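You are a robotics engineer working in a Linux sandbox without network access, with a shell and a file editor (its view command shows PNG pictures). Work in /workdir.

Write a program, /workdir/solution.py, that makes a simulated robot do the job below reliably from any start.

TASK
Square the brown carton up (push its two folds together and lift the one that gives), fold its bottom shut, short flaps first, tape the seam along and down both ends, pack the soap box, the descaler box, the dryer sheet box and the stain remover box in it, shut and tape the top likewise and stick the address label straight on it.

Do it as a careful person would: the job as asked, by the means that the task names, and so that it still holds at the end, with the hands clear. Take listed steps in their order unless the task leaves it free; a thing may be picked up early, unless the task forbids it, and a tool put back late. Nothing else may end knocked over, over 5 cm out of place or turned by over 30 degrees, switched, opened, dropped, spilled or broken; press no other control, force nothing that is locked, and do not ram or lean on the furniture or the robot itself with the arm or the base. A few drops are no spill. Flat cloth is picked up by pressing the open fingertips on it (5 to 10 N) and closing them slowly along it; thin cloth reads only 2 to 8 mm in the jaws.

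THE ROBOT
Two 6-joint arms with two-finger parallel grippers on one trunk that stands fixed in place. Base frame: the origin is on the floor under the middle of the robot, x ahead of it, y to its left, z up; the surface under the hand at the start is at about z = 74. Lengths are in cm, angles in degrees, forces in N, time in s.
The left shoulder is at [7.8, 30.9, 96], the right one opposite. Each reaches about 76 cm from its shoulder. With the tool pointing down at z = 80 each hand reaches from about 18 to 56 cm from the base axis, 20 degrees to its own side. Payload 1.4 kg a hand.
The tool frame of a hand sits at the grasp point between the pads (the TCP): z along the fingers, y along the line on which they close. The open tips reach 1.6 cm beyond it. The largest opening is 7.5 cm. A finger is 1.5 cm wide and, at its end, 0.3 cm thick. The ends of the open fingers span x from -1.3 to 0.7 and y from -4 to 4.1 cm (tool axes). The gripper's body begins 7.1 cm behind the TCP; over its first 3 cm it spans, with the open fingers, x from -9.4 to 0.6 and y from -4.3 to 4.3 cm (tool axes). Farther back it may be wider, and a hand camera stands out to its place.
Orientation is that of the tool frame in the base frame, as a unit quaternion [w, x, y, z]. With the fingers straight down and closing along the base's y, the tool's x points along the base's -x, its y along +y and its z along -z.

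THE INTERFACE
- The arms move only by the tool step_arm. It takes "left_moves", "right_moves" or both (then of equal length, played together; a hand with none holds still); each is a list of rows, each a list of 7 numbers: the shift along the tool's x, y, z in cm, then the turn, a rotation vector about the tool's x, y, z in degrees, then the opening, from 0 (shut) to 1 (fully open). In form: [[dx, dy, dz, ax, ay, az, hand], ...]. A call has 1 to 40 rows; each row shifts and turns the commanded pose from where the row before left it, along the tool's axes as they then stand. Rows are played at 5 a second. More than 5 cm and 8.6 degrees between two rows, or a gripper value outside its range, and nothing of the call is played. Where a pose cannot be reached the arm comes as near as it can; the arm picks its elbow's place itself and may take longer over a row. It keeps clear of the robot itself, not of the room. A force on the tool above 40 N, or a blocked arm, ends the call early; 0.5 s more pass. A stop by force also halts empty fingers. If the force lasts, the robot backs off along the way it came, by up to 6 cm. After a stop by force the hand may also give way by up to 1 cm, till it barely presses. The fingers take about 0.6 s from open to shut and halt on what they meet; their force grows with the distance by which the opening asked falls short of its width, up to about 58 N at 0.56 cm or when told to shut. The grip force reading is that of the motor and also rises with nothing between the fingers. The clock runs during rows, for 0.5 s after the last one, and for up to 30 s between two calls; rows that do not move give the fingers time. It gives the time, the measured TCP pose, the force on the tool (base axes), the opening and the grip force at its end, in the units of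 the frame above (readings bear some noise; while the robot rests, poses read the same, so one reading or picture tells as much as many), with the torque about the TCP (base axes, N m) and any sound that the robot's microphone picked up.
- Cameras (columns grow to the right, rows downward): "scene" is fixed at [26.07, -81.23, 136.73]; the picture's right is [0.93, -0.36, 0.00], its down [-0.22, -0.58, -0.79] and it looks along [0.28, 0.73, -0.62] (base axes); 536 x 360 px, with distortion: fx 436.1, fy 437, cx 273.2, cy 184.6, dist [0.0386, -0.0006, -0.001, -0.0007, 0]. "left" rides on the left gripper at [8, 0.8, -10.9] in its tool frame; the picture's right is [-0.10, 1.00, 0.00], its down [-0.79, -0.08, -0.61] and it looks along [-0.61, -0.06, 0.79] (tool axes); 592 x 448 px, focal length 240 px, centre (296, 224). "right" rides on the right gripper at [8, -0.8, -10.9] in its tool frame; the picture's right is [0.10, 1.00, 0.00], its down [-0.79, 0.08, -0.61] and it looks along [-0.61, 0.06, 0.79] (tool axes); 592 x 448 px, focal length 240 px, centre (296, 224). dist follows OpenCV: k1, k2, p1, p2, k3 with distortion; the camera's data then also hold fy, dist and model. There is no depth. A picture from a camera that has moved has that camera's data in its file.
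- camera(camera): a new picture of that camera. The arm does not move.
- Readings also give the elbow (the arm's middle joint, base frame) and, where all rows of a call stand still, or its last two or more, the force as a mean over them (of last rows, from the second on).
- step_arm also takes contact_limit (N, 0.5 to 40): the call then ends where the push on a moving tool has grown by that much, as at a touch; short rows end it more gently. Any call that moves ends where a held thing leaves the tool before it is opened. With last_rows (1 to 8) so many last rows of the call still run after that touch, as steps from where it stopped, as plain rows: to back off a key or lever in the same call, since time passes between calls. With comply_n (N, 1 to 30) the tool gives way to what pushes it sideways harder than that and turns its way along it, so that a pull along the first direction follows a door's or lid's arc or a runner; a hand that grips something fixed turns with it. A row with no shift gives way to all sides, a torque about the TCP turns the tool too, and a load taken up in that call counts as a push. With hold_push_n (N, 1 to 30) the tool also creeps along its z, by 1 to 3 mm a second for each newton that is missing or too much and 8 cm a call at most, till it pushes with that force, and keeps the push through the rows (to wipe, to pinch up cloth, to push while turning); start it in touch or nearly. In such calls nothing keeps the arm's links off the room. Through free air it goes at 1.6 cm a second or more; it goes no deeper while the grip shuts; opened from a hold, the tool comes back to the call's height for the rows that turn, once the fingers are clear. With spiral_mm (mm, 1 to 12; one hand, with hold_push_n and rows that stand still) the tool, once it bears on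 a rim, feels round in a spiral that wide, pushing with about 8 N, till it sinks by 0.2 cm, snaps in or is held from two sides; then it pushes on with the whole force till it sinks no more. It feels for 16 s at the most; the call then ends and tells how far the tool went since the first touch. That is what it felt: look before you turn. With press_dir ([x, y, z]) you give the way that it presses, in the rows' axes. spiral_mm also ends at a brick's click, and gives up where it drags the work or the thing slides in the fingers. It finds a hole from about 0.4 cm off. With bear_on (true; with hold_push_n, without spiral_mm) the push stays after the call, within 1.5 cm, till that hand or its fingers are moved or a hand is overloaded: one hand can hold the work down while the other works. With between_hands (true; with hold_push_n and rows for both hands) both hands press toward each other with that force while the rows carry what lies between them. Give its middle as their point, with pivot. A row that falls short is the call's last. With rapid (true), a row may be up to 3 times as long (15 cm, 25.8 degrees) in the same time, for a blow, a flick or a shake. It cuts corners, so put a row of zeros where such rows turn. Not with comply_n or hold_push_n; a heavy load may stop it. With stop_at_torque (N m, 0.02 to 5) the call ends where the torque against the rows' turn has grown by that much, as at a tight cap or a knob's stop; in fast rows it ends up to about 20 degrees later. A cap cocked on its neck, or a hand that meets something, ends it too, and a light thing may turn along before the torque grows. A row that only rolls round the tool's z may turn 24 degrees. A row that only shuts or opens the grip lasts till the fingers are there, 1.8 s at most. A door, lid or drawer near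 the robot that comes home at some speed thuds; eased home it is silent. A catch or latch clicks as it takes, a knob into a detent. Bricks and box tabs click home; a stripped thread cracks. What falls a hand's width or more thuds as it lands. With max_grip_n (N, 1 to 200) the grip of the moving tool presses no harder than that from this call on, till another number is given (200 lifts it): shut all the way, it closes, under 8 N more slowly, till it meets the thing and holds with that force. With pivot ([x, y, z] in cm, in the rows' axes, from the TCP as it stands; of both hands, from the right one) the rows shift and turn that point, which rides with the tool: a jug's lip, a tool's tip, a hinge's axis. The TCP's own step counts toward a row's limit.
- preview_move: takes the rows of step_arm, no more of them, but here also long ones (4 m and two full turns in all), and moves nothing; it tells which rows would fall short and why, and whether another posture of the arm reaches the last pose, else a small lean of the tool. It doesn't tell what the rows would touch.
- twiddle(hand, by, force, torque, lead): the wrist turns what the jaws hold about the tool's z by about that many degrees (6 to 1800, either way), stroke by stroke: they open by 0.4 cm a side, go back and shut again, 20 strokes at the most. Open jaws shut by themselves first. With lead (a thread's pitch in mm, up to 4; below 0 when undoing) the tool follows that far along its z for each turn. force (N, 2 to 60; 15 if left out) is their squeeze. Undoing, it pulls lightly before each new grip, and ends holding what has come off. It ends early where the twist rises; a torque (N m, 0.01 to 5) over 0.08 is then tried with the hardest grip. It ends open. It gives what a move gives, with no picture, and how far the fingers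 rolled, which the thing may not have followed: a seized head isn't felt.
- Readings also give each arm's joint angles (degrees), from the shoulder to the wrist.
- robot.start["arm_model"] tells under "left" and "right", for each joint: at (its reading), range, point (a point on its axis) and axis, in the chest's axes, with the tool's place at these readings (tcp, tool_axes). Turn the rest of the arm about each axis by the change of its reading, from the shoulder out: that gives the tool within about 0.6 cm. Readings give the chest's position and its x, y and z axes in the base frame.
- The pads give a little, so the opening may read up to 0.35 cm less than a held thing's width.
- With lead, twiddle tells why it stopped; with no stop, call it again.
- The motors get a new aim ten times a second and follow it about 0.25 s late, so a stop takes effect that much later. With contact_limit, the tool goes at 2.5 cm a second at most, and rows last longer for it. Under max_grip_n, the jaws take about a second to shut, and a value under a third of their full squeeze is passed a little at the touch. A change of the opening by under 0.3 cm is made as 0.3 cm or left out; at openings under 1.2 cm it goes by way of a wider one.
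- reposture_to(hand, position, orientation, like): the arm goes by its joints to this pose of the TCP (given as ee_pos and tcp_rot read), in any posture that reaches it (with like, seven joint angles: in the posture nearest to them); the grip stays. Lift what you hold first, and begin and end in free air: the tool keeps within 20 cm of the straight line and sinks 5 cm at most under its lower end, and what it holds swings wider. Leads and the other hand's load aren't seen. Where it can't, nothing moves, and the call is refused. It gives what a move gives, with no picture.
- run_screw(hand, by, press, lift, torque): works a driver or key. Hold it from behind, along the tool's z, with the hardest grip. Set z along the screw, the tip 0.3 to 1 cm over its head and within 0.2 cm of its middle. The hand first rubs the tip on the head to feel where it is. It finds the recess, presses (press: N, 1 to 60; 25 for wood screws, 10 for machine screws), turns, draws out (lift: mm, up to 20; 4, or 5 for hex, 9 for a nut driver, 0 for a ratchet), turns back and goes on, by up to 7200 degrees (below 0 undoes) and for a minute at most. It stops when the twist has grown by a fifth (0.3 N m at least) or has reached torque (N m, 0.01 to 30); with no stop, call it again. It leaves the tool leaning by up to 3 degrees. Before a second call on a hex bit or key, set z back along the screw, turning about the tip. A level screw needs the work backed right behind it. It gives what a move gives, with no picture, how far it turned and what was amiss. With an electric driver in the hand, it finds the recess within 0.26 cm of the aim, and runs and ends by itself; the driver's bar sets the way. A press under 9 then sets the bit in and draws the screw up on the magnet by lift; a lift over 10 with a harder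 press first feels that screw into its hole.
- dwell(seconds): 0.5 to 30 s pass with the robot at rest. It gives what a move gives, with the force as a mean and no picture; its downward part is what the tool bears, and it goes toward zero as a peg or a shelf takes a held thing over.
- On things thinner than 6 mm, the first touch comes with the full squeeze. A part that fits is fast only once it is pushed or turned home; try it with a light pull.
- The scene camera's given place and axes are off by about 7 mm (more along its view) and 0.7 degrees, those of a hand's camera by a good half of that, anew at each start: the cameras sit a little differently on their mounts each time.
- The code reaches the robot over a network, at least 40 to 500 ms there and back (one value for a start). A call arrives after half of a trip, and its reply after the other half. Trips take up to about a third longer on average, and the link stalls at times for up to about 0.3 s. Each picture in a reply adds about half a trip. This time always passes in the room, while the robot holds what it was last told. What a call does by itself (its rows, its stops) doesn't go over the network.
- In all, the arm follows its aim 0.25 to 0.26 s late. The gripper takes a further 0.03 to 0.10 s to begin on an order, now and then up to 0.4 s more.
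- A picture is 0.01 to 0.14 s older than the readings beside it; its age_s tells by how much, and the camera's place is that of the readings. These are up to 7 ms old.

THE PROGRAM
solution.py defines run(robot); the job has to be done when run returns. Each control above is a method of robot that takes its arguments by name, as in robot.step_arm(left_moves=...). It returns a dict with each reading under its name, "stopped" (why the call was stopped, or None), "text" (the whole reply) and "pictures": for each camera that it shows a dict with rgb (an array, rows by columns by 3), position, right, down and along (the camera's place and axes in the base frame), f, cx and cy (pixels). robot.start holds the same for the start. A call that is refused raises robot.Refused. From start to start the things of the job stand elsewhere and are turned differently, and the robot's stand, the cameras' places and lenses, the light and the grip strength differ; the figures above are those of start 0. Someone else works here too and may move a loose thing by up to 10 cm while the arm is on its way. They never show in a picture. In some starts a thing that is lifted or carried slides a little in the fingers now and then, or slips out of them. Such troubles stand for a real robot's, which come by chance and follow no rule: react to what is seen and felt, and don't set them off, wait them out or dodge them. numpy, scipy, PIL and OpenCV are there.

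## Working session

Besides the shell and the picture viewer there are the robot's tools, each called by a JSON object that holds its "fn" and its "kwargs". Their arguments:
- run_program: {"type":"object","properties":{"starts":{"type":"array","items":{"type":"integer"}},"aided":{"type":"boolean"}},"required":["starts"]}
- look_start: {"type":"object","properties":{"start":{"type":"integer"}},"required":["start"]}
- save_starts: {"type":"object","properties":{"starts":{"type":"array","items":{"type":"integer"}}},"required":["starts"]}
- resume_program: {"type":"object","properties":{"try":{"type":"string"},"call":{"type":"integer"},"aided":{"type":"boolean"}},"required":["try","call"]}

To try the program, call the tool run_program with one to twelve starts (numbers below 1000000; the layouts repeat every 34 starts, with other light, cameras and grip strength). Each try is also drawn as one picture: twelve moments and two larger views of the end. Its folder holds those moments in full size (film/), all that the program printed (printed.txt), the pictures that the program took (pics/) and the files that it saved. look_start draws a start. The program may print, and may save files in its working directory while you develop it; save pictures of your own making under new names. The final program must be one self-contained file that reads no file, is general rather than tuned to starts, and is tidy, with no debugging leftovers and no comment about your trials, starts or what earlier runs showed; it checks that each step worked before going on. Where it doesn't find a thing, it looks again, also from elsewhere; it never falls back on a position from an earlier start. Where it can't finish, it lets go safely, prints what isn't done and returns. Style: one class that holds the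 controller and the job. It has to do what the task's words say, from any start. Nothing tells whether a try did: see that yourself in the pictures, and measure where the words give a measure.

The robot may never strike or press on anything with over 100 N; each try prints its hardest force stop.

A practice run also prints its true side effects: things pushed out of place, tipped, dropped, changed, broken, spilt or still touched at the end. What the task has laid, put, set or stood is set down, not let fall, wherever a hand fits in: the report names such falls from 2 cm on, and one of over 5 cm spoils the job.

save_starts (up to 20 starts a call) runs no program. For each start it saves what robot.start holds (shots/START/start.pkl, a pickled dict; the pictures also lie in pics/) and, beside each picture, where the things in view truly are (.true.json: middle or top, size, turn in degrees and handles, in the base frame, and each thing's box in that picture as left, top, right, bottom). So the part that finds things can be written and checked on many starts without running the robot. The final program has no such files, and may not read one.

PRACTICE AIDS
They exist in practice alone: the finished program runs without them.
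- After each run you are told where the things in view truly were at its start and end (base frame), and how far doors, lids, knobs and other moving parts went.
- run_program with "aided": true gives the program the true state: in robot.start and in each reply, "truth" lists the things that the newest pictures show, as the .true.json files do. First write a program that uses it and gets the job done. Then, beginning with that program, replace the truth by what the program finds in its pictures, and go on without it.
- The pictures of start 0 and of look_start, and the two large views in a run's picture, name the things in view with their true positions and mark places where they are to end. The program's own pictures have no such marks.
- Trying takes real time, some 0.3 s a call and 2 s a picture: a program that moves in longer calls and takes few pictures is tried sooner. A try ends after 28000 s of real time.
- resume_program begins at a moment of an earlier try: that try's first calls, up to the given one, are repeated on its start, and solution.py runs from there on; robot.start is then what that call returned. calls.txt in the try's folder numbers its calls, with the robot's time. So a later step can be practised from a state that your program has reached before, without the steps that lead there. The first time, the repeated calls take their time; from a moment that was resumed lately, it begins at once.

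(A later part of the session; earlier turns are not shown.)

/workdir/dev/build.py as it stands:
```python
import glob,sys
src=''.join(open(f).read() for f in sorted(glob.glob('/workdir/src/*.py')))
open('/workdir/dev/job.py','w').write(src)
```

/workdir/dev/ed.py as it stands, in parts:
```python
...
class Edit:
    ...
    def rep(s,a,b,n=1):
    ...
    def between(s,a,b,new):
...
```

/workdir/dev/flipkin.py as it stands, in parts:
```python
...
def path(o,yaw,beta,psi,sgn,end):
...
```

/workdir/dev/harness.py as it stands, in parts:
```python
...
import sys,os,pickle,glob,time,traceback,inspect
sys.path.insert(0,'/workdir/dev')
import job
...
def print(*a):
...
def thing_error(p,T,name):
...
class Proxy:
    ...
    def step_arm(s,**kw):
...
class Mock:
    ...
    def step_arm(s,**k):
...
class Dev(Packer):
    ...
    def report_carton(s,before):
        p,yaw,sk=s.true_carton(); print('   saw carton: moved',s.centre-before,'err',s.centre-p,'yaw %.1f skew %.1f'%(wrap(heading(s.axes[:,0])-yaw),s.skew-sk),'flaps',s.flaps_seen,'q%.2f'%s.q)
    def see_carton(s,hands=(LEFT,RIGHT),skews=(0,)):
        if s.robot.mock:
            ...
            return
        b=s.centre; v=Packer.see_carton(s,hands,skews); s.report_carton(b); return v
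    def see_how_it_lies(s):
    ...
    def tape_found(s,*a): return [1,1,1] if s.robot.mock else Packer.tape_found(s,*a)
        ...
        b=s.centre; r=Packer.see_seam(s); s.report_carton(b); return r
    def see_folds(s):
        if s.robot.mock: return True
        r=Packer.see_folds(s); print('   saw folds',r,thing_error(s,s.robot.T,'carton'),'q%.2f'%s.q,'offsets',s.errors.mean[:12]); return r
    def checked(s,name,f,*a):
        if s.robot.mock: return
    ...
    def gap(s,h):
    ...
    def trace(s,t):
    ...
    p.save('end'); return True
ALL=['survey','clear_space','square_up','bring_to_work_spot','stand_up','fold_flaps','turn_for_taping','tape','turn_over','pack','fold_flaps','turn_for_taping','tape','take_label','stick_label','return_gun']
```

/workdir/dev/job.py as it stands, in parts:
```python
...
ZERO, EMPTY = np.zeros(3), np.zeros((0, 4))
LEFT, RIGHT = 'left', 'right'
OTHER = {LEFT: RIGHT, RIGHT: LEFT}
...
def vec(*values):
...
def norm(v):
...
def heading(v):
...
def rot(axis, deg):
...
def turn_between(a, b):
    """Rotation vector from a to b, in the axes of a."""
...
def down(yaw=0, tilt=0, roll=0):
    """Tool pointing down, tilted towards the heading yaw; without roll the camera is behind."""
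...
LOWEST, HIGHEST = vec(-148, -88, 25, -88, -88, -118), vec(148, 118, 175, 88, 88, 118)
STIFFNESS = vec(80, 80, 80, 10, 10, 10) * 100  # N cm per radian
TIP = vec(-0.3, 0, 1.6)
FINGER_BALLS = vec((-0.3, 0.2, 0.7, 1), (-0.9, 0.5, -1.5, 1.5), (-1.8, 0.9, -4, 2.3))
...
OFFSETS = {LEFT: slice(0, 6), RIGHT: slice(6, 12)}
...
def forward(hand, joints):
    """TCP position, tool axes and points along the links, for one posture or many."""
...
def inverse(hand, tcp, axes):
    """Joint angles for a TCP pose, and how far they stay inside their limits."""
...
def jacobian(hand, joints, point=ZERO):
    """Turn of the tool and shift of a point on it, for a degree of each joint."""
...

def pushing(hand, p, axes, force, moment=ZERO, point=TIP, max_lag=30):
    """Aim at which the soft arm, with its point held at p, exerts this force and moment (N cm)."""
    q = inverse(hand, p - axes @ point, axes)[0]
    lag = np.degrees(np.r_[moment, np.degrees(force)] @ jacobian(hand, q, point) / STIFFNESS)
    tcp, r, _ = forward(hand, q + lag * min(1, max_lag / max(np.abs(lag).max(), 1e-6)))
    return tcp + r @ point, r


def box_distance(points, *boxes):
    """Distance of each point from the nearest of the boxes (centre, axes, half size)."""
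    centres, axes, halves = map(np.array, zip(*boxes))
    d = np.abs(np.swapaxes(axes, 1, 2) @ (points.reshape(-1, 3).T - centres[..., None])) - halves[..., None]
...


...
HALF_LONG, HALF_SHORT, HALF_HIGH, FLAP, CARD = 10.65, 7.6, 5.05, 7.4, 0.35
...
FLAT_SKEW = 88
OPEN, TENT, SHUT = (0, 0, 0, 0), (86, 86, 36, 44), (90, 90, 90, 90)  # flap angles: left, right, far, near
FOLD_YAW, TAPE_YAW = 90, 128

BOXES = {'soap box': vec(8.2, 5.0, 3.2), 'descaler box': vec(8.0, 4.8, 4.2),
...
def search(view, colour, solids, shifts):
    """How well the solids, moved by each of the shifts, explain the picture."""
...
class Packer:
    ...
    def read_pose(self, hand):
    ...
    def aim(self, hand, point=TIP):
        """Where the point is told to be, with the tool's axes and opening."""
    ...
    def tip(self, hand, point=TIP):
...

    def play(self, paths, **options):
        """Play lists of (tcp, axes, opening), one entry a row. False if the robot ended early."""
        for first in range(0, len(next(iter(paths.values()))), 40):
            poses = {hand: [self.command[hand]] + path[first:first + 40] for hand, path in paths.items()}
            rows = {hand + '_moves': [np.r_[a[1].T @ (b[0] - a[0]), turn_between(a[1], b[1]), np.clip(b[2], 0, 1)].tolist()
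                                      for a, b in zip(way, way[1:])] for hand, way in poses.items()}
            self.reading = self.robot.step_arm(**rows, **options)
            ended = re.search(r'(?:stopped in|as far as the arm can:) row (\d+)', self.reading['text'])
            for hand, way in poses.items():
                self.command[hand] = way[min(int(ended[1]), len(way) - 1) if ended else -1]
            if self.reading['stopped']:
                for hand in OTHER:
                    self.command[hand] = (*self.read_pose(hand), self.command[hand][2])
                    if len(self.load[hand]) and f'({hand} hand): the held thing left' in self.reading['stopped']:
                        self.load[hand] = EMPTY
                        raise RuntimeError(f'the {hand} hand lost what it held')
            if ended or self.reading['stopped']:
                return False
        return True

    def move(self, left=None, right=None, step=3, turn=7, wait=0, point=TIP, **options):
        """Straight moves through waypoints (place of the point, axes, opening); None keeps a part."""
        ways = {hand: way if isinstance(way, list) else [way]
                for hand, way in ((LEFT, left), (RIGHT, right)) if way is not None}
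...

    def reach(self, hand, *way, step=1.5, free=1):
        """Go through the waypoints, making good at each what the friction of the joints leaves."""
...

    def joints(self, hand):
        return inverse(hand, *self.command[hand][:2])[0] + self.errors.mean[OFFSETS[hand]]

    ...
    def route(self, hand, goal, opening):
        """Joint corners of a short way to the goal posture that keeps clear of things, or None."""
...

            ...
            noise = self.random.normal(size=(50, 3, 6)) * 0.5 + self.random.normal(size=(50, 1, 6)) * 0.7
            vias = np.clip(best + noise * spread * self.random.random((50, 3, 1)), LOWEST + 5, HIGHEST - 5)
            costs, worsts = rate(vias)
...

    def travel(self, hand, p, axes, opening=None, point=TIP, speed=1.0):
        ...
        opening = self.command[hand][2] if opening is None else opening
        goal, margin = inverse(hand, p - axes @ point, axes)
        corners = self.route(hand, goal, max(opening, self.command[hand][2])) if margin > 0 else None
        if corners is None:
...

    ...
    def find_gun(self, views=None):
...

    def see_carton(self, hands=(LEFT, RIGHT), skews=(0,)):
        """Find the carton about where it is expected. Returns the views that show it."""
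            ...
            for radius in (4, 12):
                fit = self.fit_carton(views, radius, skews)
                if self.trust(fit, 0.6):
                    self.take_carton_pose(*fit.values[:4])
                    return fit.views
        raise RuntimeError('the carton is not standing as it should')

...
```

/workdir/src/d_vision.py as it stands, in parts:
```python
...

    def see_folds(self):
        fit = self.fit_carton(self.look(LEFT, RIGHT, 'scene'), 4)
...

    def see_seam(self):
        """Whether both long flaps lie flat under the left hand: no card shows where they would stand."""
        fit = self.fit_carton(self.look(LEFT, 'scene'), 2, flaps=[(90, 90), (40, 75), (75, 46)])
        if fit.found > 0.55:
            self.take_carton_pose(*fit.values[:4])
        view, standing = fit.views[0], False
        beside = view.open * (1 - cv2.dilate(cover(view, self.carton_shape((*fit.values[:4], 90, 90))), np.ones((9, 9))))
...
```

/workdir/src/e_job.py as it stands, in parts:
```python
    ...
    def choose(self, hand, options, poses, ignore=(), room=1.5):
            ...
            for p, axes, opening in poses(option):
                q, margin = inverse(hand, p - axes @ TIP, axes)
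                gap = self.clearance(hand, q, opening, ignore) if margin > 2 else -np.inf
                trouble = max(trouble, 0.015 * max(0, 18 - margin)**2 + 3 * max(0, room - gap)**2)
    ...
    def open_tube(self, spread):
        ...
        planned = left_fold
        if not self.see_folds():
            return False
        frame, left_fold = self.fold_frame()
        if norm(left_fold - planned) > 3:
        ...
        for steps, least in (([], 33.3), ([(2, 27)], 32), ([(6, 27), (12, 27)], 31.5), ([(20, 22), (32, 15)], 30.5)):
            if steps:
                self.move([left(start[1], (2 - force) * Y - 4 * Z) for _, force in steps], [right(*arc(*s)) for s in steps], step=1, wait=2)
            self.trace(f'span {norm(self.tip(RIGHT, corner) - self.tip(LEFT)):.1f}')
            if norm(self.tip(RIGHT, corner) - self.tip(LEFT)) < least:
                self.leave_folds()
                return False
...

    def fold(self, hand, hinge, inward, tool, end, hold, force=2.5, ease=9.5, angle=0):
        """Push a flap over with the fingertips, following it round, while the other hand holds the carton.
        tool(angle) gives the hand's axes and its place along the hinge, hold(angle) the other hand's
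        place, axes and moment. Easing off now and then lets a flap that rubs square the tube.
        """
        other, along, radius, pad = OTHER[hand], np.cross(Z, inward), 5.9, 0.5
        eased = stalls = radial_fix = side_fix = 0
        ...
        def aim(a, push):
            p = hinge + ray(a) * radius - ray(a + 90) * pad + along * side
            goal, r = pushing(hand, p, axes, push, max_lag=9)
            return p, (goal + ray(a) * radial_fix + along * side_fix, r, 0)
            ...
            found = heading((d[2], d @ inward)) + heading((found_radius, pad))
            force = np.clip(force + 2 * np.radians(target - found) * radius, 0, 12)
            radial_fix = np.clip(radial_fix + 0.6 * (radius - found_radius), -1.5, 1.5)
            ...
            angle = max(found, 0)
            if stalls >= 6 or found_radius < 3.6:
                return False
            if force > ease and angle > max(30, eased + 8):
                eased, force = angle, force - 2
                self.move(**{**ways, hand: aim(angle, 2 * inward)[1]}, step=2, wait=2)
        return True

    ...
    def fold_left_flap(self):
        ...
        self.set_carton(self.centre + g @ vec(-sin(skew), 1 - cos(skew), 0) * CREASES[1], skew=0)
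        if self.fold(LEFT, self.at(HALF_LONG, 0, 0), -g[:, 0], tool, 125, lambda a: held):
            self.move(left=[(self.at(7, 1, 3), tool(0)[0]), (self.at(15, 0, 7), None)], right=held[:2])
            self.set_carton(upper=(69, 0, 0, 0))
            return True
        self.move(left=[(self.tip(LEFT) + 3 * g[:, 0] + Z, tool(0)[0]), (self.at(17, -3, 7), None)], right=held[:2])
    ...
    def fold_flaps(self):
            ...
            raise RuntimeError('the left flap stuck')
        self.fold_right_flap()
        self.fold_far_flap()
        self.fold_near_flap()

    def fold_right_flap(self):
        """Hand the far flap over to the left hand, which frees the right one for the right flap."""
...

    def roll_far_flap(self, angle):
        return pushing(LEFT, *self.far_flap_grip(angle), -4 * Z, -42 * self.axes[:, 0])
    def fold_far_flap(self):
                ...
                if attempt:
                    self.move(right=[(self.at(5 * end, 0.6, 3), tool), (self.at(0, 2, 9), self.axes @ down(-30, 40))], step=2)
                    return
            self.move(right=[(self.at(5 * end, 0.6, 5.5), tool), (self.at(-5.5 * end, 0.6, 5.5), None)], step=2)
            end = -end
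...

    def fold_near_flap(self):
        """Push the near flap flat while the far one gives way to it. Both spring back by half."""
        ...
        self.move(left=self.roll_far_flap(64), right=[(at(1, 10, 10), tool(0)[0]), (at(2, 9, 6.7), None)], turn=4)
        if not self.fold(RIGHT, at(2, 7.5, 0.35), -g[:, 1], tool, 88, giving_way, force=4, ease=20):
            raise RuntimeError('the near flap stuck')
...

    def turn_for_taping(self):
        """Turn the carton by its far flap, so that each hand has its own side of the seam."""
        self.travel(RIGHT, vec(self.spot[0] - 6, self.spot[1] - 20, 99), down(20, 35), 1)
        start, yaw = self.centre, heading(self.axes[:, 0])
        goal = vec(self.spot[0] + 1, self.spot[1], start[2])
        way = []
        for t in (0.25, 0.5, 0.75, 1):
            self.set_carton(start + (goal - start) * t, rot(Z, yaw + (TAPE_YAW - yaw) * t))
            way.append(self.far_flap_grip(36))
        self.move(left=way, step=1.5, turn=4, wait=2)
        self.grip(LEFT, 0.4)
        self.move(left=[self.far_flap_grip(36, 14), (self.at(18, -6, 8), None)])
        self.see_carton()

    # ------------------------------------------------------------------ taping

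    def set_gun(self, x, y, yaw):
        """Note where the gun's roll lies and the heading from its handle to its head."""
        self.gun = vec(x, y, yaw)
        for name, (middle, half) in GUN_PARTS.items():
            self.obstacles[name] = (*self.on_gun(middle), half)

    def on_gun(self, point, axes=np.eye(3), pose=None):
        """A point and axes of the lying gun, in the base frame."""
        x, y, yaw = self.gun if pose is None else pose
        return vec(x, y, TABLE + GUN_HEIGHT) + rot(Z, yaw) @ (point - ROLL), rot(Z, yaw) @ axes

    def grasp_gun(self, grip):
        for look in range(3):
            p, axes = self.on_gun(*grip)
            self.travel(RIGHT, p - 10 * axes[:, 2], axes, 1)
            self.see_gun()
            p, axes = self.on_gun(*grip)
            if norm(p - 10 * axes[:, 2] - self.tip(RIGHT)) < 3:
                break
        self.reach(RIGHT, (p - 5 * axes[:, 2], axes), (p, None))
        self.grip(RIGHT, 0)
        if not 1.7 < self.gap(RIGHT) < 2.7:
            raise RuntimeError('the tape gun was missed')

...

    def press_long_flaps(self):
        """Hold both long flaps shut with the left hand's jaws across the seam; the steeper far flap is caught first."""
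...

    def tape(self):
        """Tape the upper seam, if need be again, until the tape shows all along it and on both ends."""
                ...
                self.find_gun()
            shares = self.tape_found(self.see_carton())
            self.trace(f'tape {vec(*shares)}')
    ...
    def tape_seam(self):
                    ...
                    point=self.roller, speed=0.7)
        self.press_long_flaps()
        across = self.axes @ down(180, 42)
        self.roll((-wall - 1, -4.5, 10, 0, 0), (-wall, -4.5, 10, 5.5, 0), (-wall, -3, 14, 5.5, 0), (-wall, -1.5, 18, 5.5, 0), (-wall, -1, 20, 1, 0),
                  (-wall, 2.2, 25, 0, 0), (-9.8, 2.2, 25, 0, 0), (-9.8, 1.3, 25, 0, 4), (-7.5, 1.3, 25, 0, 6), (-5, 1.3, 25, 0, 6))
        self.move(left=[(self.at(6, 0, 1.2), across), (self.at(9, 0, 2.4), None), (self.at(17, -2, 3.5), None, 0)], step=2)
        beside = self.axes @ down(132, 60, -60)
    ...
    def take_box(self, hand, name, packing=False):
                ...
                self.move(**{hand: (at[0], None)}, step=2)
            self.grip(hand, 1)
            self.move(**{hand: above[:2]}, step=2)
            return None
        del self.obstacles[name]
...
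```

```bash
cd /workdir; cp -r src src_074; cat > tmp/e1.py <<'E'
import sys; sys.path.insert(0,'/workdir/dev')
from ed import Edit
with Edit('a_base') as e:
    e.between("def pushing(","def box_distance",'''def pushing(hand, p, axes, force, moment=ZERO, point=TIP, max_lag=30):
    """Aim at which the soft arm, with its point held at p, exerts this force and moment (N cm)."""
    q = inverse(hand, p - axes @ point, axes)[0]
    rates = jacobian(hand, q, point)
    lag = np.degrees(np.r_[moment, np.degrees(force)] @ rates / STIFFNESS)
    excess = max(1, np.abs(lag).max() / max_lag, norm(rates[:3] @ lag) / MOST_LAG[0], norm(rates[3:] @ lag) / MOST_LAG[1])
    tcp, r, _ = forward(hand, q + lag / excess)
    return tcp + r @ point, r


''')
    e.rep("TIP = vec(-0.3, 0, 1.6)","MOST_LAG = (32, 15)  # turn and shift behind its aim at which an arm is not yet taken for blocked\nTIP = vec(-0.3, 0, 1.6)")
with Edit('c_control') as e:
    e.between("    def play(self","    def move(self",'''    def play(self, paths, **options):
        """Play lists of (tcp, axes, opening), one entry a row. False if the robot was stopped."""
        first = 0
        while first < len(next(iter(paths.values()))):
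            poses = {hand: [self.command[hand]] + path[first:first + 40] for hand, path in paths.items()}
            rows = {hand + '_moves': [np.r_[a[1].T @ (b[0] - a[0]), turn_between(a[1], b[1]), np.clip(b[2], 0, 1)].tolist()
                                      for a, b in zip(way, way[1:])] for hand, way in poses.items()}
            self.reading = self.robot.step_arm(**rows, **options)
            ended = re.search(r'(?:stopped in|as far as the arm can:) row (\\d+)', self.reading['text'])
            played = int(ended[1]) if ended else 40
            first += played
            for hand, way in poses.items():
                self.command[hand] = way[min(played, len(way) - 1)]
            if self.reading['stopped']:
                for hand in OTHER:
                    self.command[hand] = (*self.read_pose(hand), self.command[hand][2])
                    if len(self.load[hand]) and f'({hand} hand): the held thing left' in self.reading['stopped']:
                        self.load[hand] = EMPTY
                        raise RuntimeError(f'the {hand} hand lost what it held')
                return False
        return True

''')
    e.rep('''    def joints(self, hand):
''','''    def posture(self, hand, p, axes, point=TIP):
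        """The joint angles that bring the point to p, and how far the motors then are from their limits."""
        q, margin = inverse(hand, p - axes @ point, axes)
        read = q - self.errors.mean[OFFSETS[hand]]
        return q, margin + min((read - LOWEST).min(), (HIGHEST - read).min()) - min((q - LOWEST).min(), (HIGHEST - q).min())

    def joints(self, hand):
''')
    e.rep("goal, margin = inverse(hand, p - axes @ point, axes)\n        corners = self.route(hand, goal, max(opening, self.command[hand][2])) if margin > 0 else None",
          "goal, margin = self.posture(hand, p, axes, point)\n        corners = self.route(hand, goal, max(opening, self.command[hand][2])) if margin > -3 else None")
    e.rep("LOWEST + 5, HIGHEST - 5)","LOWEST + 7, HIGHEST - 7)")
with Edit('d_vision') as e:
    e.between("    def see_folds(self):","    def see_seam",'''    def glance(self, *cameras):
        """Update the carton's pose from where the cameras happen to be. False if they do not show it."""
        fit = self.fit_carton(self.look(*cameras, 'scene'), 4)
        if not self.trust(fit, 0.6):
            return False
        self.take_carton_pose(*fit.values[:4])
        return True

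''')
    e.between("        fit = self.fit_carton(self.look(LEFT, 'scene'), 2, flaps","        view, standing",'''        fit = self.fit_carton(self.look(LEFT, 'scene'), 3, flaps=[(90, 90), (45, 75), (75, 46)])
        if fit.found < 0.55:
            return False
        self.take_carton_pose(*fit.values[:4])
''')
with Edit('e_job') as e:
    e.rep("q, margin = inverse(hand, p - axes @ TIP, axes)\n                gap","q, margin = self.posture(hand, p, axes)\n                gap")
    e.rep('''        if not self.see_folds():
            return False
''','''        if not self.glance(LEFT, RIGHT):
            return False
        self.set_carton(skew=FLAT_SKEW)
''')
    e.between("            if steps:\n                self.move([left(start[1], (2 - force)","                self.leave_folds()",'''            moved = not steps or self.move([left(start[1], (2 - force) * Y - 4 * Z) for _, force in steps], [right(*arc(*s)) for s in steps], step=1, wait=2)
            self.trace(f'span {norm(self.tip(RIGHT, corner) - self.tip(LEFT)):.1f}')
            if not moved or norm(self.tip(RIGHT, corner) - self.tip(LEFT)) < least:
''')
    e.rep('''place, axes and moment. Easing off now and then lets a flap that rubs square the tube.
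''','''place, axes and moment. Easing off now and then lets a flap that rubs square the tube.
        Returns the angle reached.
''')
    e.rep("goal, r = pushing(hand, p, axes, push, max_lag=9)","goal, r = pushing(hand, p, axes, push, max_lag=12)")
    e.rep("force = np.clip(force + 2 * np.radians(target - found) * radius, 0, 12)","force = np.clip(force + 2 * np.radians(target - found) * radius, 0, 12 if found < 55 else 16)")
    e.rep('''            if stalls >= 6 or found_radius < 3.6:
                return False
''','''            if found_radius < 3.6:
                return 0
            if stalls >= (5 if angle < end - 12 else 2):
                break
''')
    e.rep('''                self.move(**{**ways, hand: aim(angle, 2 * inward)[1]}, step=2, wait=2)
        return True''','''                self.move(**{**ways, hand: aim(angle, 2 * inward)[1]}, step=2, wait=2)
        return angle''')
    e.rep("ease=9.5, angle=0):","ease=11, angle=0):")
    e.rep('''        if self.fold(LEFT, self.at(HALF_LONG, 0, 0), -g[:, 0], tool, 125, lambda a: held):
            self.move(left=[(self.at(7, 1, 3), tool(0)[0]), (self.at(15, 0, 7), None)], right=held[:2])
            self.set_carton(upper=(69, 0, 0, 0))
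''','''        if self.fold(LEFT, self.at(HALF_LONG, 0, 0), -g[:, 0], tool, 125, lambda a: held) > 100:
            self.move(left=[(self.at(7, 1, 3), tool(0)[0]), (self.at(15, 0, 7), None)], right=held[:2])
            self.reach(RIGHT, (held[0] - 0.3 * Z * (self.lower != SHUT), held[1]), step=1)
            self.set_carton(upper=(66, 0, 0, 0))
''')
    e.between("    def fold_right_flap(self):","    def roll_far_flap",'''    def hand_over_far_flap(self):
        """The left hand takes the far flap, which frees the right one for the right flap."""
        g, held = self.axes, self.tip(RIGHT)
        self.move(left=(*self.far_flap_grip(0, 15), 0.6))
        self.reach(LEFT, self.far_flap_grip(0, 12.5), self.far_flap_grip(0), step=2)
        self.move(left=(None, None, 0), right=(None, None, 0.5), wait=3, max_grip_n=200)
        self.move(right=[(held + g @ vec(-1, 0, 2.5), g @ down(-15, 30)), (held + g @ vec(-3, 0, 5.5), g @ down(-35, 35)),
                         (self.at(-15, -4, 9), g @ down(-35, 50), 0)])

    def hold_far_flap(self):
        """See to it that the left hand pinches the far flap."""
        for attempt in range(4):
            if 0.15 < self.gap(LEFT) < 0.6:
                return
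            self.grip(LEFT, 0.4)
            self.move(left=(self.tip(LEFT) - 7 * self.pose(LEFT)[1][:, 2], None))
            self.see_carton()
            angle = self.upper[2]
            self.travel(LEFT, *self.far_flap_grip(angle, 15), 0.5)
            self.reach(LEFT, self.far_flap_grip(angle, 12.5), self.far_flap_grip(angle), step=2)
            self.grip(LEFT, 0, max_grip_n=200)
        raise RuntimeError('the far flap was missed')

    def fold_right_flap(self):
        def tool(a):
            return (self.axes @ down(np.interp(a, (40, 80), (-30, -8)), np.interp(a, (25, 70), (50, 36))),
                    np.interp(a, (40, 90), (-3, 0.6)))

        for attempt in range(4):
            self.hold_far_flap()
            held = (self.aim(LEFT)[0], self.aim(LEFT)[1], ZERO)
            self.travel(RIGHT, self.at(-15, -4, 9), self.axes @ down(-35, 50), 0)
            self.glance(LEFT, RIGHT)
            self.reach(RIGHT, (self.at(-11.8, -3, 5.9),))
            hinge = self.at(-HALF_LONG, -1.5, 0) + 1.5 * self.axes[:, 1]
            if self.fold(RIGHT, hinge, self.axes[:, 0], tool, 104, lambda a: (self.tip_at_rest, *held[1:])) > 88:
                return
            self.move(left=held[:2], right=[(self.tip(RIGHT) + self.axes @ vec(-3, 0, 4), tool(30)[0]), (self.at(-15, -4, 9), None)], step=2)
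        raise RuntimeError('the right flap stuck')

'''.replace("            held = (self.aim(LEFT)[0], self.aim(LEFT)[1], ZERO)\n","            held = (self.tip(LEFT), self.aim(LEFT)[1], ZERO)\n").replace("lambda a: (self.tip_at_rest, *held[1:])","lambda a: held"))
    e.rep("        self.fold_right_flap()\n","        self.hand_over_far_flap()\n        self.fold_right_flap()\n")
    e.rep("        if not self.fold(RIGHT, at(2, 7.5, 0.35), -g[:, 1], tool, 88, giving_way, force=4, ease=20):","        if self.fold(RIGHT, at(2, 7.5, 0.35), -g[:, 1], tool, 88, giving_way, force=4, ease=20) < 72:")
    e.between("    def turn_for_taping(self):","    # ------------------------------------------------------------------ taping",'''    def turn_for_taping(self):
        """Turn the carton by its far flap, so that each hand has its own side of the seam, and press both long flaps shut."""
        self.travel(RIGHT, vec(self.spot[0] - 6, self.spot[1] - 20, 99), down(20, 35), 1)
        start, yaw = self.centre, heading(self.axes[:, 0])
        goal = vec(self.spot[0] + 1, self.spot[1], start[2])
        way = []
        for t in (0.25, 0.5, 0.75, 1):
            self.set_carton(start + (goal - start) * t, rot(Z, yaw + (TAPE_YAW - yaw) * t))
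            way.append(self.far_flap_grip(36))
        self.move(left=way, step=1.5, turn=4, wait=2)
        self.see_carton([RIGHT])
        options = [(0.05 * abs(tilt - 25) + 0.01 * askew**2, self.axes @ down(askew, tilt, roll))
                   for tilt in (25, 15, 35) for askew in (0, -10, 10, -20, 20) for roll in (0, 180)]
        tool = self.need(RIGHT, options, lambda axes: [(self.at(-3, 0, w), axes, 1) for w in (0, 10)], ('carton',))
        self.travel(RIGHT, self.at(-3, 0.6, 10), tool, 1)
        self.move(left=pushing(LEFT, *self.far_flap_grip(56), -2 * Z, -28 * self.axes[:, 0]), step=1, turn=4)
        self.reach(RIGHT, (self.at(-3, 0.6, 7),))
        self.press(RIGHT, -3, tool, [(3.7, 1, 2)], 0.6)
        self.grip(LEFT, 0.2)
        self.move(left=[self.far_flap_grip(56, 13.5), (self.at(17, -4, 6), None, 0.45)])
        self.press(RIGHT, -3, tool, PRESSING[1:])
        self.set_carton(upper=SHUT)
        self.move(left=[(self.at(12, 0, 5), self.axes @ down(180, 42)), (self.at(6, 0, 2.5), None)])
        self.press(LEFT, 6, self.axes @ down(180, 42), [(0.9, 0.45, 8)])
        self.move(right=(self.at(-3, 0, 2), tool), left=self.pressing(LEFT, self.at(6, 0, 0.9), self.axes @ down(180, 42), 16), step=1)
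        self.move(right=(self.at(-5, 0, 8), None))

    def pressing(self, hand, p, tool, force):
        return pushing(hand, p, tool, -force * (Z - 0.3 * tool[:, 2] * (X + Y)), max_lag=11)

    def press(self, hand, u, tool, steps, v=0):
        """Come down on the long flaps, one finger on each, through (height, opening, force)."""
        aside = ZERO
        for height, opening, force in steps:
            goal = self.at(u, v, height)
            self.move(**{hand: (*self.pressing(hand, goal + aside, tool, force), opening)}, step=1, wait=1)
            aside = aside + 0.8 * self.axes[:, 1] * ((goal - self.tip(hand)) @ self.axes[:, 1])

''')
    e.between("    def press_long_flaps(self):","    def tape(self):",'''    def hold_long_flaps(self):
        """See to it that the left hand holds both long flaps shut, its jaws across the seam."""
        for attempt in range(4):
            if norm(self.tip(LEFT) - self.at(6, 0, 0.9)) < 3:
                if self.see_seam():
                    return
                self.move(left=[(self.tip(LEFT) + Z, self.axes @ down(180, 42)), (self.at(7, 0, 9), None, 1)], step=2)
                self.see_carton([LEFT])
            across = self.axes @ down(180, 42)
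            self.travel(LEFT, self.at(7, 0, 10), across, 1)
            self.reach(LEFT, (self.at(6, 0, 6.8),))
            self.press(LEFT, 6, across, PRESSING)
        raise RuntimeError('the long flaps did not shut')

''')
    e.rep("        self.press_long_flaps()\n","        self.hold_long_flaps()\n")
with Edit('b_things') as e:
    e.rep("FOLD_YAW, TAPE_YAW = 90, 128","FOLD_YAW, TAPE_YAW = 90, 128\nPRESSING = [(3.6, 1, 3), (2.3, 0.8, 8), (0.9, 0.45, 16)]  # height, opening and force of jaws that shut the long flaps")
with Edit('/workdir/dev/harness.py') as e:
    e.between("    def see_folds(s):","    def checked",'''    def glance(s,*c):
        if s.robot.mock: return True
        b=s.centre; r=Packer.glance(s,*c)
        if s.skew>70: print('   saw folds',r,thing_error(s,s.robot.T,'carton'),'q%.2f'%s.q,'offsets',s.errors.mean[:12])
        else: s.report_carton(b)
        return r
''')
E
python tmp/e1.py; grep -n "def see_gun" -A8 src/d_vision.py; cat dev/mock.py
```

```text
269:    def see_gun(self):
270-        values = self.see_again(RIGHT, 'gun', gun_shape, self.gun, 0.5)
271-        if values is None:
272-            self.find_gun()
273-        else:
274-            self.set_gun(*values)
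275-
276-    def see_box(self, hand, name):
277-        centre, axes, _ = self.obstacles[name]
import sys,importlib.util,time,os; sys.path.insert(0,'/workdir/dev'); os.chdir('/workdir/tmp')
from harness import Mock
sp=importlib.util.spec_from_file_location('sol','/workdir/solution.py'); m=importlib.util.module_from_spec(sp); sp.loader.exec_module(m)
for a in sys.argv[1:]:
    t=time.time(); r=Mock(int(a)); print('START',a); m.run(r); print('calls',r.p.robot.n,'rows',r.rows,'cpu %.0f'%(time.time()-t))
```

```bash
cd /workdir; cat > tmp/e2.py <<'E'
import sys; sys.path.insert(0,'/workdir/dev')
from ed import Edit
with Edit('d_vision') as e:
    e.rep('''        if values is None:
            self.find_gun()
''','''        if values is None:
            self.free_hands()
            self.find_gun()
''')
    e.rep("def see_carton(self, hands=(LEFT, RIGHT), skews=(0,)):","def see_carton(self, hands=(LEFT, RIGHT), skews=(0,), flaps=None):")
    e.rep('''                fit = self.fit_carton(views, radius, skews)
                if self.trust(fit, 0.6):
                    self.take_carton_pose(*fit.values[:4])
''','''                fit = self.fit_carton(views, radius, skews, flaps)
                if self.trust(fit, 0.6):
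                    self.take_carton_pose(*fit.values[:4])
                    if flaps:
                        self.set_carton(upper=SHUT if fit.values[4:].min() > 70 else (*TENT[:2], *fit.values[4:]))
''')
with Edit('e_job') as e:
    e.rep("shares = self.tape_found(self.see_carton())","shares = self.tape_found(self.see_carton(flaps=[SHUT[2:], TENT[2:]]))")
    e.rep("                self.see_carton([LEFT])\n            across","                self.see_carton([LEFT], flaps=[TENT[2:], SHUT[2:]])\n            across")
    e.rep('''                self.grip(hand, 1)
                self.move(**{hand: (self.tip(hand) + 5 * Z * (self.tip(hand)[2] < 100), self.pose(hand)[1])})
''','''                self.move(**{hand: (self.tip(hand), self.pose(hand)[1], max(0.4, self.command[hand][2]))}, wait=1)
                self.move(**{hand: (self.tip(hand) + (6 * Z - 4 * self.pose(hand)[1][:, 2]) * (self.tip(hand)[2] < 100), None)}, step=2)
''')
with Edit('/workdir/dev/harness.py') as e:
    e.rep("def see_carton(s,hands=(LEFT,RIGHT),skews=(0,)):","def see_carton(s,hands=(LEFT,RIGHT),skews=(0,),flaps=None):")
    e.rep("Packer.see_carton(s,hands,skews)","Packer.see_carton(s,hands,skews,flaps)")
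E
python tmp/e2.py; export OMP_NUM_THREADS=1 OPENBLAS_NUM_THREADS=1; cat solution.py; (python dev/mock.py 3 8 > tmp/m1.txt 2>&1 &  python dev/mock.py 0 22 > tmp/m2.txt 2>&1; wait); cat tmp/m1.txt tmp/m2.txt | cut -c1-220
```

```text
import sys; sys.path.insert(0,'/workdir/dev')
from harness import *
def run(robot):
    p=Dev(robot)
    stages(p,ALL)
START 3
   edge 25 spot [ 41.  -19.7] gun [ 51.9 -39.2  12.6] flat [42.4 -9.  74.5] 90
   chose need turn_for_taping right cost inf base []
FAILED turn_for_taping the place is out of the right hand's reach
calls 98 rows 682 cpu 4
START 8
   edge 30 spot [ 42. -21.] gun [ 60.6 -44.7  20.9] flat [ 46.5 -15.6  74.5] 118
   chose need turn_for_taping right cost inf base []
FAILED turn_for_taping the place is out of the right hand's reach
calls 99 rows 679 cpu 4
START 0
   edge 30 spot [ 42. -21.] gun [ 67.4 -54.3  -4.4] flat [ 52.2 -27.4  74.5] 90
   chose need turn_for_taping right cost inf base []
FAILED turn_for_taping the place is out of the right hand's reach
calls 130 rows 867 cpu 8
START 22
   edge 35 spot [ 45. -21.] gun [ 64.1 -56.9   3.8] flat [ 50.2 -22.1  74.5] 93
   chose need turn_for_taping right cost inf base []
FAILED turn_for_taping the place is out of the right hand's reach
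calls 121 rows 796 cpu 7
```

```bash
cd /workdir; cat > tmp/t1.py <<'E'
import sys; sys.path.insert(0,'/workdir/dev')
from job import *
np.set_printoptions(precision=0,suppress=True,linewidth=200)
for spot in ((42,-19.7),(46,-21)):
  for top,H in (('bottom',74+7.4+5.05+4.7),('top',74+.35+5.05+4.7)):
    g=rot(Z,128); out=[]
    for u in (-3,-6):
     for tilt in (15,25,35,45):
      for askew in (0,-20,20):
       for ahead in (0,-10,-20,-30):
        for roll in (0,180):
            axes=g@rot(X,ahead)@down(askew,tilt,roll); m=[]
            for w in (0,8):
                p=vec(*spot,H+w)+g[:,0]*u; q,mm=inverse(RIGHT,p-axes@TIP,axes); m.append(mm)
            out.append((min(m),u,tilt,askew,ahead,roll,q))
    out.sort(key=lambda o:-o[0]); print(spot,top)
    for a in (0,-10,-20):
        for o in [o for o in out if o[4]==a][:2]: print('  %.0f'%o[0],*o[1:])
E
python tmp/t1.py
```

```text
(42, -19.7) bottom
  -4 -3 15 -20 0 0 [ 11.  28.  62.  92. -15. -98.]
  -4 -3 15 -20 0 180 [ -0.  33.  59.  92. -14.  71.]
  9 -3 15 -20 -10 0 [   8.   18.   77.   79.  -20. -100.]
  8 -3 15 -20 -10 180 [ -3.  25.  74.  80. -21.  68.]
  20 -3 15 -20 -20 180 [ -6.  18.  86.  68. -28.  66.]
  17 -6 15 -20 -20 180 [ -9.  23.  79.  71. -28.  62.]
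(42, -19.7) top
  13 -3 15 -20 0 0 [ 11.  27.  80.  75. -15. -98.]
  12 -3 15 -20 0 180 [ -0.  32.  77.  76. -14.  71.]
  24 -3 15 -20 -10 180 [ -3.  25.  89.  64. -21.  68.]
  21 -6 15 -20 -10 180 [ -6.  30.  82.  67. -21.  65.]
  36 -3 15 -20 -20 180 [ -6.  20. 100.  52. -28.  66.]
  32 -6 15 -20 -20 180 [ -9.  25.  92.  56. -28.  62.]
(46, -21) bottom
  -13 -3 15 -20 0 0 [   8.   41.   41.  101.  -15. -100.]
  -16 -3 15 -20 0 180 [ -2.  49.  32. 104. -14.  69.]
  4 -3 15 -20 -10 0 [   6.   28.   63.   84.  -20. -103.]
  2 -3 15 -20 -10 180 [ -5.  36.  56.  86. -21.  66.]
  16 -3 15 -20 -20 180 [ -7.  28.  72.  72. -28.  64.]
  14 -3 15 -20 -20 0 [   3.   19.   79.   70.  -26. -104.]
(46, -21) top
  7 -3 15 -20 0 0 [   8.   36.   65.   81.  -15. -100.]
  5 -3 15 -20 0 180 [ -2.  43.  59.  83. -14.  69.]
  19 -3 15 -20 -10 180 [ -5.  35.  74.  69. -21.  66.]
  15 -3 15 -20 -10 0 [   6.   27.   81.   67.  -20. -103.]
  31 -3 15 -20 -20 180 [ -7.  29.  86.  57. -28.  64.]
  27 -6 15 -20 -20 180 [-10.  34.  78.  61. -28.  61.]
```

```bash
cd /workdir; cat > tmp/e3.py <<'E'
import sys; sys.path.insert(0,'/workdir/dev')
from ed import Edit
with Edit('e_job') as e:
    e.between("    def fold_near_flap(self):","    # ------------------------------------------------------------------ taping",'''    def turn_for_taping(self):
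        """Turn the carton by its far flap, so that each hand has its own side of the seam."""
        self.travel(RIGHT, vec(self.spot[0] - 6, self.spot[1] - 20, 99), down(20, 35), 1)
        start, yaw = self.centre, heading(self.axes[:, 0])
        goal = vec(self.spot[0] + 1, self.spot[1], start[2])
        way = []
        for t in (0.25, 0.5, 0.75, 1):
            self.set_carton(start + (goal - start) * t, rot(Z, yaw + (TAPE_YAW - yaw) * t))
            way.append(pushing(LEFT, *self.far_flap_grip(45), ZERO, -25 * self.axes[:, 0]))
        self.move(left=way, step=1.5, turn=4, wait=2)
        self.see_carton([RIGHT])

    def fold_near_flap(self):
        """Push the near flap flat while the far one gives way to it, and keep it there."""
        def tool(a):
            return self.axes @ down(-60, np.interp(a, (30, 80), (50, 35))), 0

        def giving_way(a):
            angle = np.interp(a, (35, 65), (64, 42))
            return (*self.far_flap_grip(angle), -self.axes[:, 0] * (angle - 35))

        for attempt in range(3):
            self.hold_far_flap()
            self.travel(RIGHT, self.at(-1, 11, 9), tool(0)[0], 0)
            self.move(left=self.roll_far_flap(64), step=1, turn=4)
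            self.reach(RIGHT, (self.at(0, 9, 6.5),))
            if self.fold(RIGHT, self.at(0, 7.5, 0.35), -self.axes[:, 1], tool, 90, giving_way, force=4, ease=20) > 74:
                return
            self.move(right=[(self.tip(RIGHT) + self.axes @ vec(0, 3, 3), tool(0)[0]), (self.at(-1, 11, 9), None)], step=2)
            self.see_carton([RIGHT], flaps=[(60, 20)])
        raise RuntimeError('the near flap stuck')

    def shut_far_flap(self):
        """The left hand lets go of the far flap and takes over the holding of both long flaps."""
        self.move(left=self.far_flap_grip(37), step=1, turn=4)
        self.grip(LEFT, 0.3)
        self.move(left=[self.far_flap_grip(37, 13), (self.at(15, -3, 7), self.axes @ down(180, 55), 1)])
        self.press_long_flaps(-1.2)
        self.move(right=[(self.tip(RIGHT) + Z, self.pose(RIGHT)[1]), (self.at(-4, 6, 7), None)], step=2)
        self.set_carton(upper=SHUT)

    def press_long_flaps(self, v):
        """Come down on the long flaps with the left hand's jaws across the seam, starting so far to the near side."""
        across, aside = self.axes @ down(180, 42), ZERO
        self.move(left=(self.at(8, v, 8.5), across, 1))
        self.reach(LEFT, (self.at(HOLD, v, 6.5),))
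        for shift, height, opening, force in ((0.8, 4.4, 1, 1), (0.4, 3.4, 1, 4), (0, 2.2, 0.85, 8), (0, 0.9, 0.45, 16)):
            goal = self.at(HOLD, shift * v, height)
            self.move(left=(*pushing(LEFT, goal + aside, across, -force * (Z + 0.2 * self.axes[:, 0]), max_lag=11), opening), step=1, wait=1)
            aside = aside + 0.8 * self.axes[:, 1] * ((goal - self.tip(LEFT)) @ self.axes[:, 1])

''')
    e.between("    def hold_long_flaps(self):","    def tape(self):",'''    def hold_long_flaps(self):
        """See to it that the left hand holds both long flaps shut."""
        for attempt in range(4):
            if norm(self.tip(LEFT) - self.at(HOLD, 0, 0.9)) < 3:
                if self.see_seam():
                    return
                self.move(left=[(self.tip(LEFT) + Z, self.axes @ down(180, 42)), (self.at(8, 0, 9), None, 1)], step=2)
                self.see_carton([LEFT], flaps=[TENT[2:], SHUT[2:]])
            self.travel(LEFT, self.at(8, 0, 10), self.axes @ down(180, 42), 1)
            self.press_long_flaps(0)
        raise RuntimeError('the long flaps did not shut')

''')
    e.rep("self.move(left=[(self.at(6, 0, 1.2), across), (self.at(9, 0, 2.4), None)","self.move(left=[(self.at(HOLD, 0, 1.2), across), (self.at(9.5, 0, 2.4), None)")
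    e.rep("        self.fold_far_flap()\n        self.fold_near_flap()\n","        self.fold_far_flap()\n")
    e.rep('''(self.at(0, 2, 9), self.axes @ down(-30, 40))], step=2)
''','''(self.at(0, 2, 9), self.axes @ down(-30, 40))], step=2)
                    self.set_carton(upper=(86, 86, 45, 0))
''')
with Edit('b_things') as e:
    e.between("PRESSING =","\n","HOLD = 6.5  # u at which the left hand holds the long flaps shut")
with Edit('/workdir/dev/harness.py') as e:
    e.rep("'fold_flaps','turn_for_taping','tape'","'fold_flaps','turn_for_taping','fold_near_flap','shut_far_flap','tape'",2)
E
python tmp/e3.py; export OMP_NUM_THREADS=1 OPENBLAS_NUM_THREADS=1; (python dev/mock.py 3 8 > tmp/m1.txt 2>&1 &  python dev/mock.py 0 22 > tmp/m2.txt 2>&1; wait); cat tmp/m1.txt tmp/m2.txt | cut -c1-220
```

```text
START 3
   edge 25 spot [ 41.  -19.7] gun [ 51.9 -39.2  12.6] flat [42.4 -9.  74.5] 90
#107 press_long_flaps:1280/shut_far_flap:1269 L[ 38.4 -14.2  94.6] e2.8 F1 g0.30 !!left arms 1.5 ball 9/24 [ 35.4 -14.  103.9] vs 8/24 trunk 3.5
calls 415 rows 3259 cpu 20
START 8
   edge 30 spot [ 42. -21.] gun [ 60.6 -44.7  20.9] flat [ 46.5 -15.6  74.5] 118
#107 press_long_flaps:1280/shut_far_flap:1269 L[ 39.4 -15.6  94.6] e2.8 F0 g0.30 !!left arms 1.5 ball 9/24 [ 36.4 -15.3 103.8] vs 8/24 trunk 3.2
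calls 413 rows 3250 cpu 22
START 0
   edge 30 spot [ 42. -21.] gun [ 67.4 -54.3  -4.4] flat [ 52.2 -27.4  74.5] 90
#138 press_long_flaps:1280/shut_far_flap:1269 L[ 39.4 -15.6  94.6] e2.8 F2 g0.30 !!left arms 1.5 ball 9/24 [ 36.4 -15.3 103.8] vs 8/24 trunk 3.2
   chose gun_rest take_gun right cost 5.6 base [np.float64(5.24)]
calls 443 rows 3417 cpu 27
START 22
   edge 35 spot [ 45. -21.] gun [ 64.1 -56.9   3.8] flat [ 50.2 -22.1  74.5] 93
#130 press_long_flaps:1280/shut_far_flap:1269 L[ 42.4 -15.6  94.5] e2.9 F1 g0.30 !!left arms 1.4 ball 9/24 [ 39.4 -15.4 103.7] vs 8/24 trunk 2.7
   chose gun_rest take_gun right cost 4.9 base [np.float64(4.31)]
calls 435 rows 3381 cpu 27
```

```bash
cd /workdir; cat > tmp/e4.py <<'E'
import sys; sys.path.insert(0,'/workdir/dev')
from ed import Edit
with Edit('e_job') as e:
    e.rep("self.axes @ down(-60, np.interp(a, (30, 80), (50, 35))), 0","self.axes @ down(-58, np.interp(a, (30, 80), (50, 38))), 0")
    e.rep("self.at(-1, 11, 9)","self.at(-2.5, 11, 9)",2)
    e.rep("self.at(0, 9, 6.5)","self.at(-1.5, 9, 6.5)")
    e.rep("self.at(0, 7.5, 0.35), -self.axes[:, 1]","self.at(-1.5, 7.5, 0.35), -self.axes[:, 1]")
    e.rep("(self.at(-4, 6, 7), None)], step=2)","(self.at(-6, 6, 7), None)], step=2)")
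with Edit('d_vision') as e:
    e.rep("                    if flaps:\n","                    if flaps or 10 < self.upper[2] < 80:\n")
E
python tmp/e4.py; export OMP_NUM_THREADS=1 OPENBLAS_NUM_THREADS=1; (python dev/mock.py 3 > tmp/m1.txt 2>&1 &  python dev/mock.py 22 > tmp/m2.txt 2>&1; wait); cat tmp/m1.txt tmp/m2.txt | cut -c1-220
```

```text
START 3
   edge 25 spot [ 41.  -19.7] gun [ 51.9 -39.2  12.6] flat [42.4 -9.  74.5] 90
calls 414 rows 3258 cpu 22
START 22
   edge 35 spot [ 45. -21.] gun [ 64.1 -56.9   3.8] flat [ 50.2 -22.1  74.5] 93
   chose gun_rest take_gun right cost 4.9 base [np.float64(4.31)]
calls 434 rows 3382 cpu 26
```

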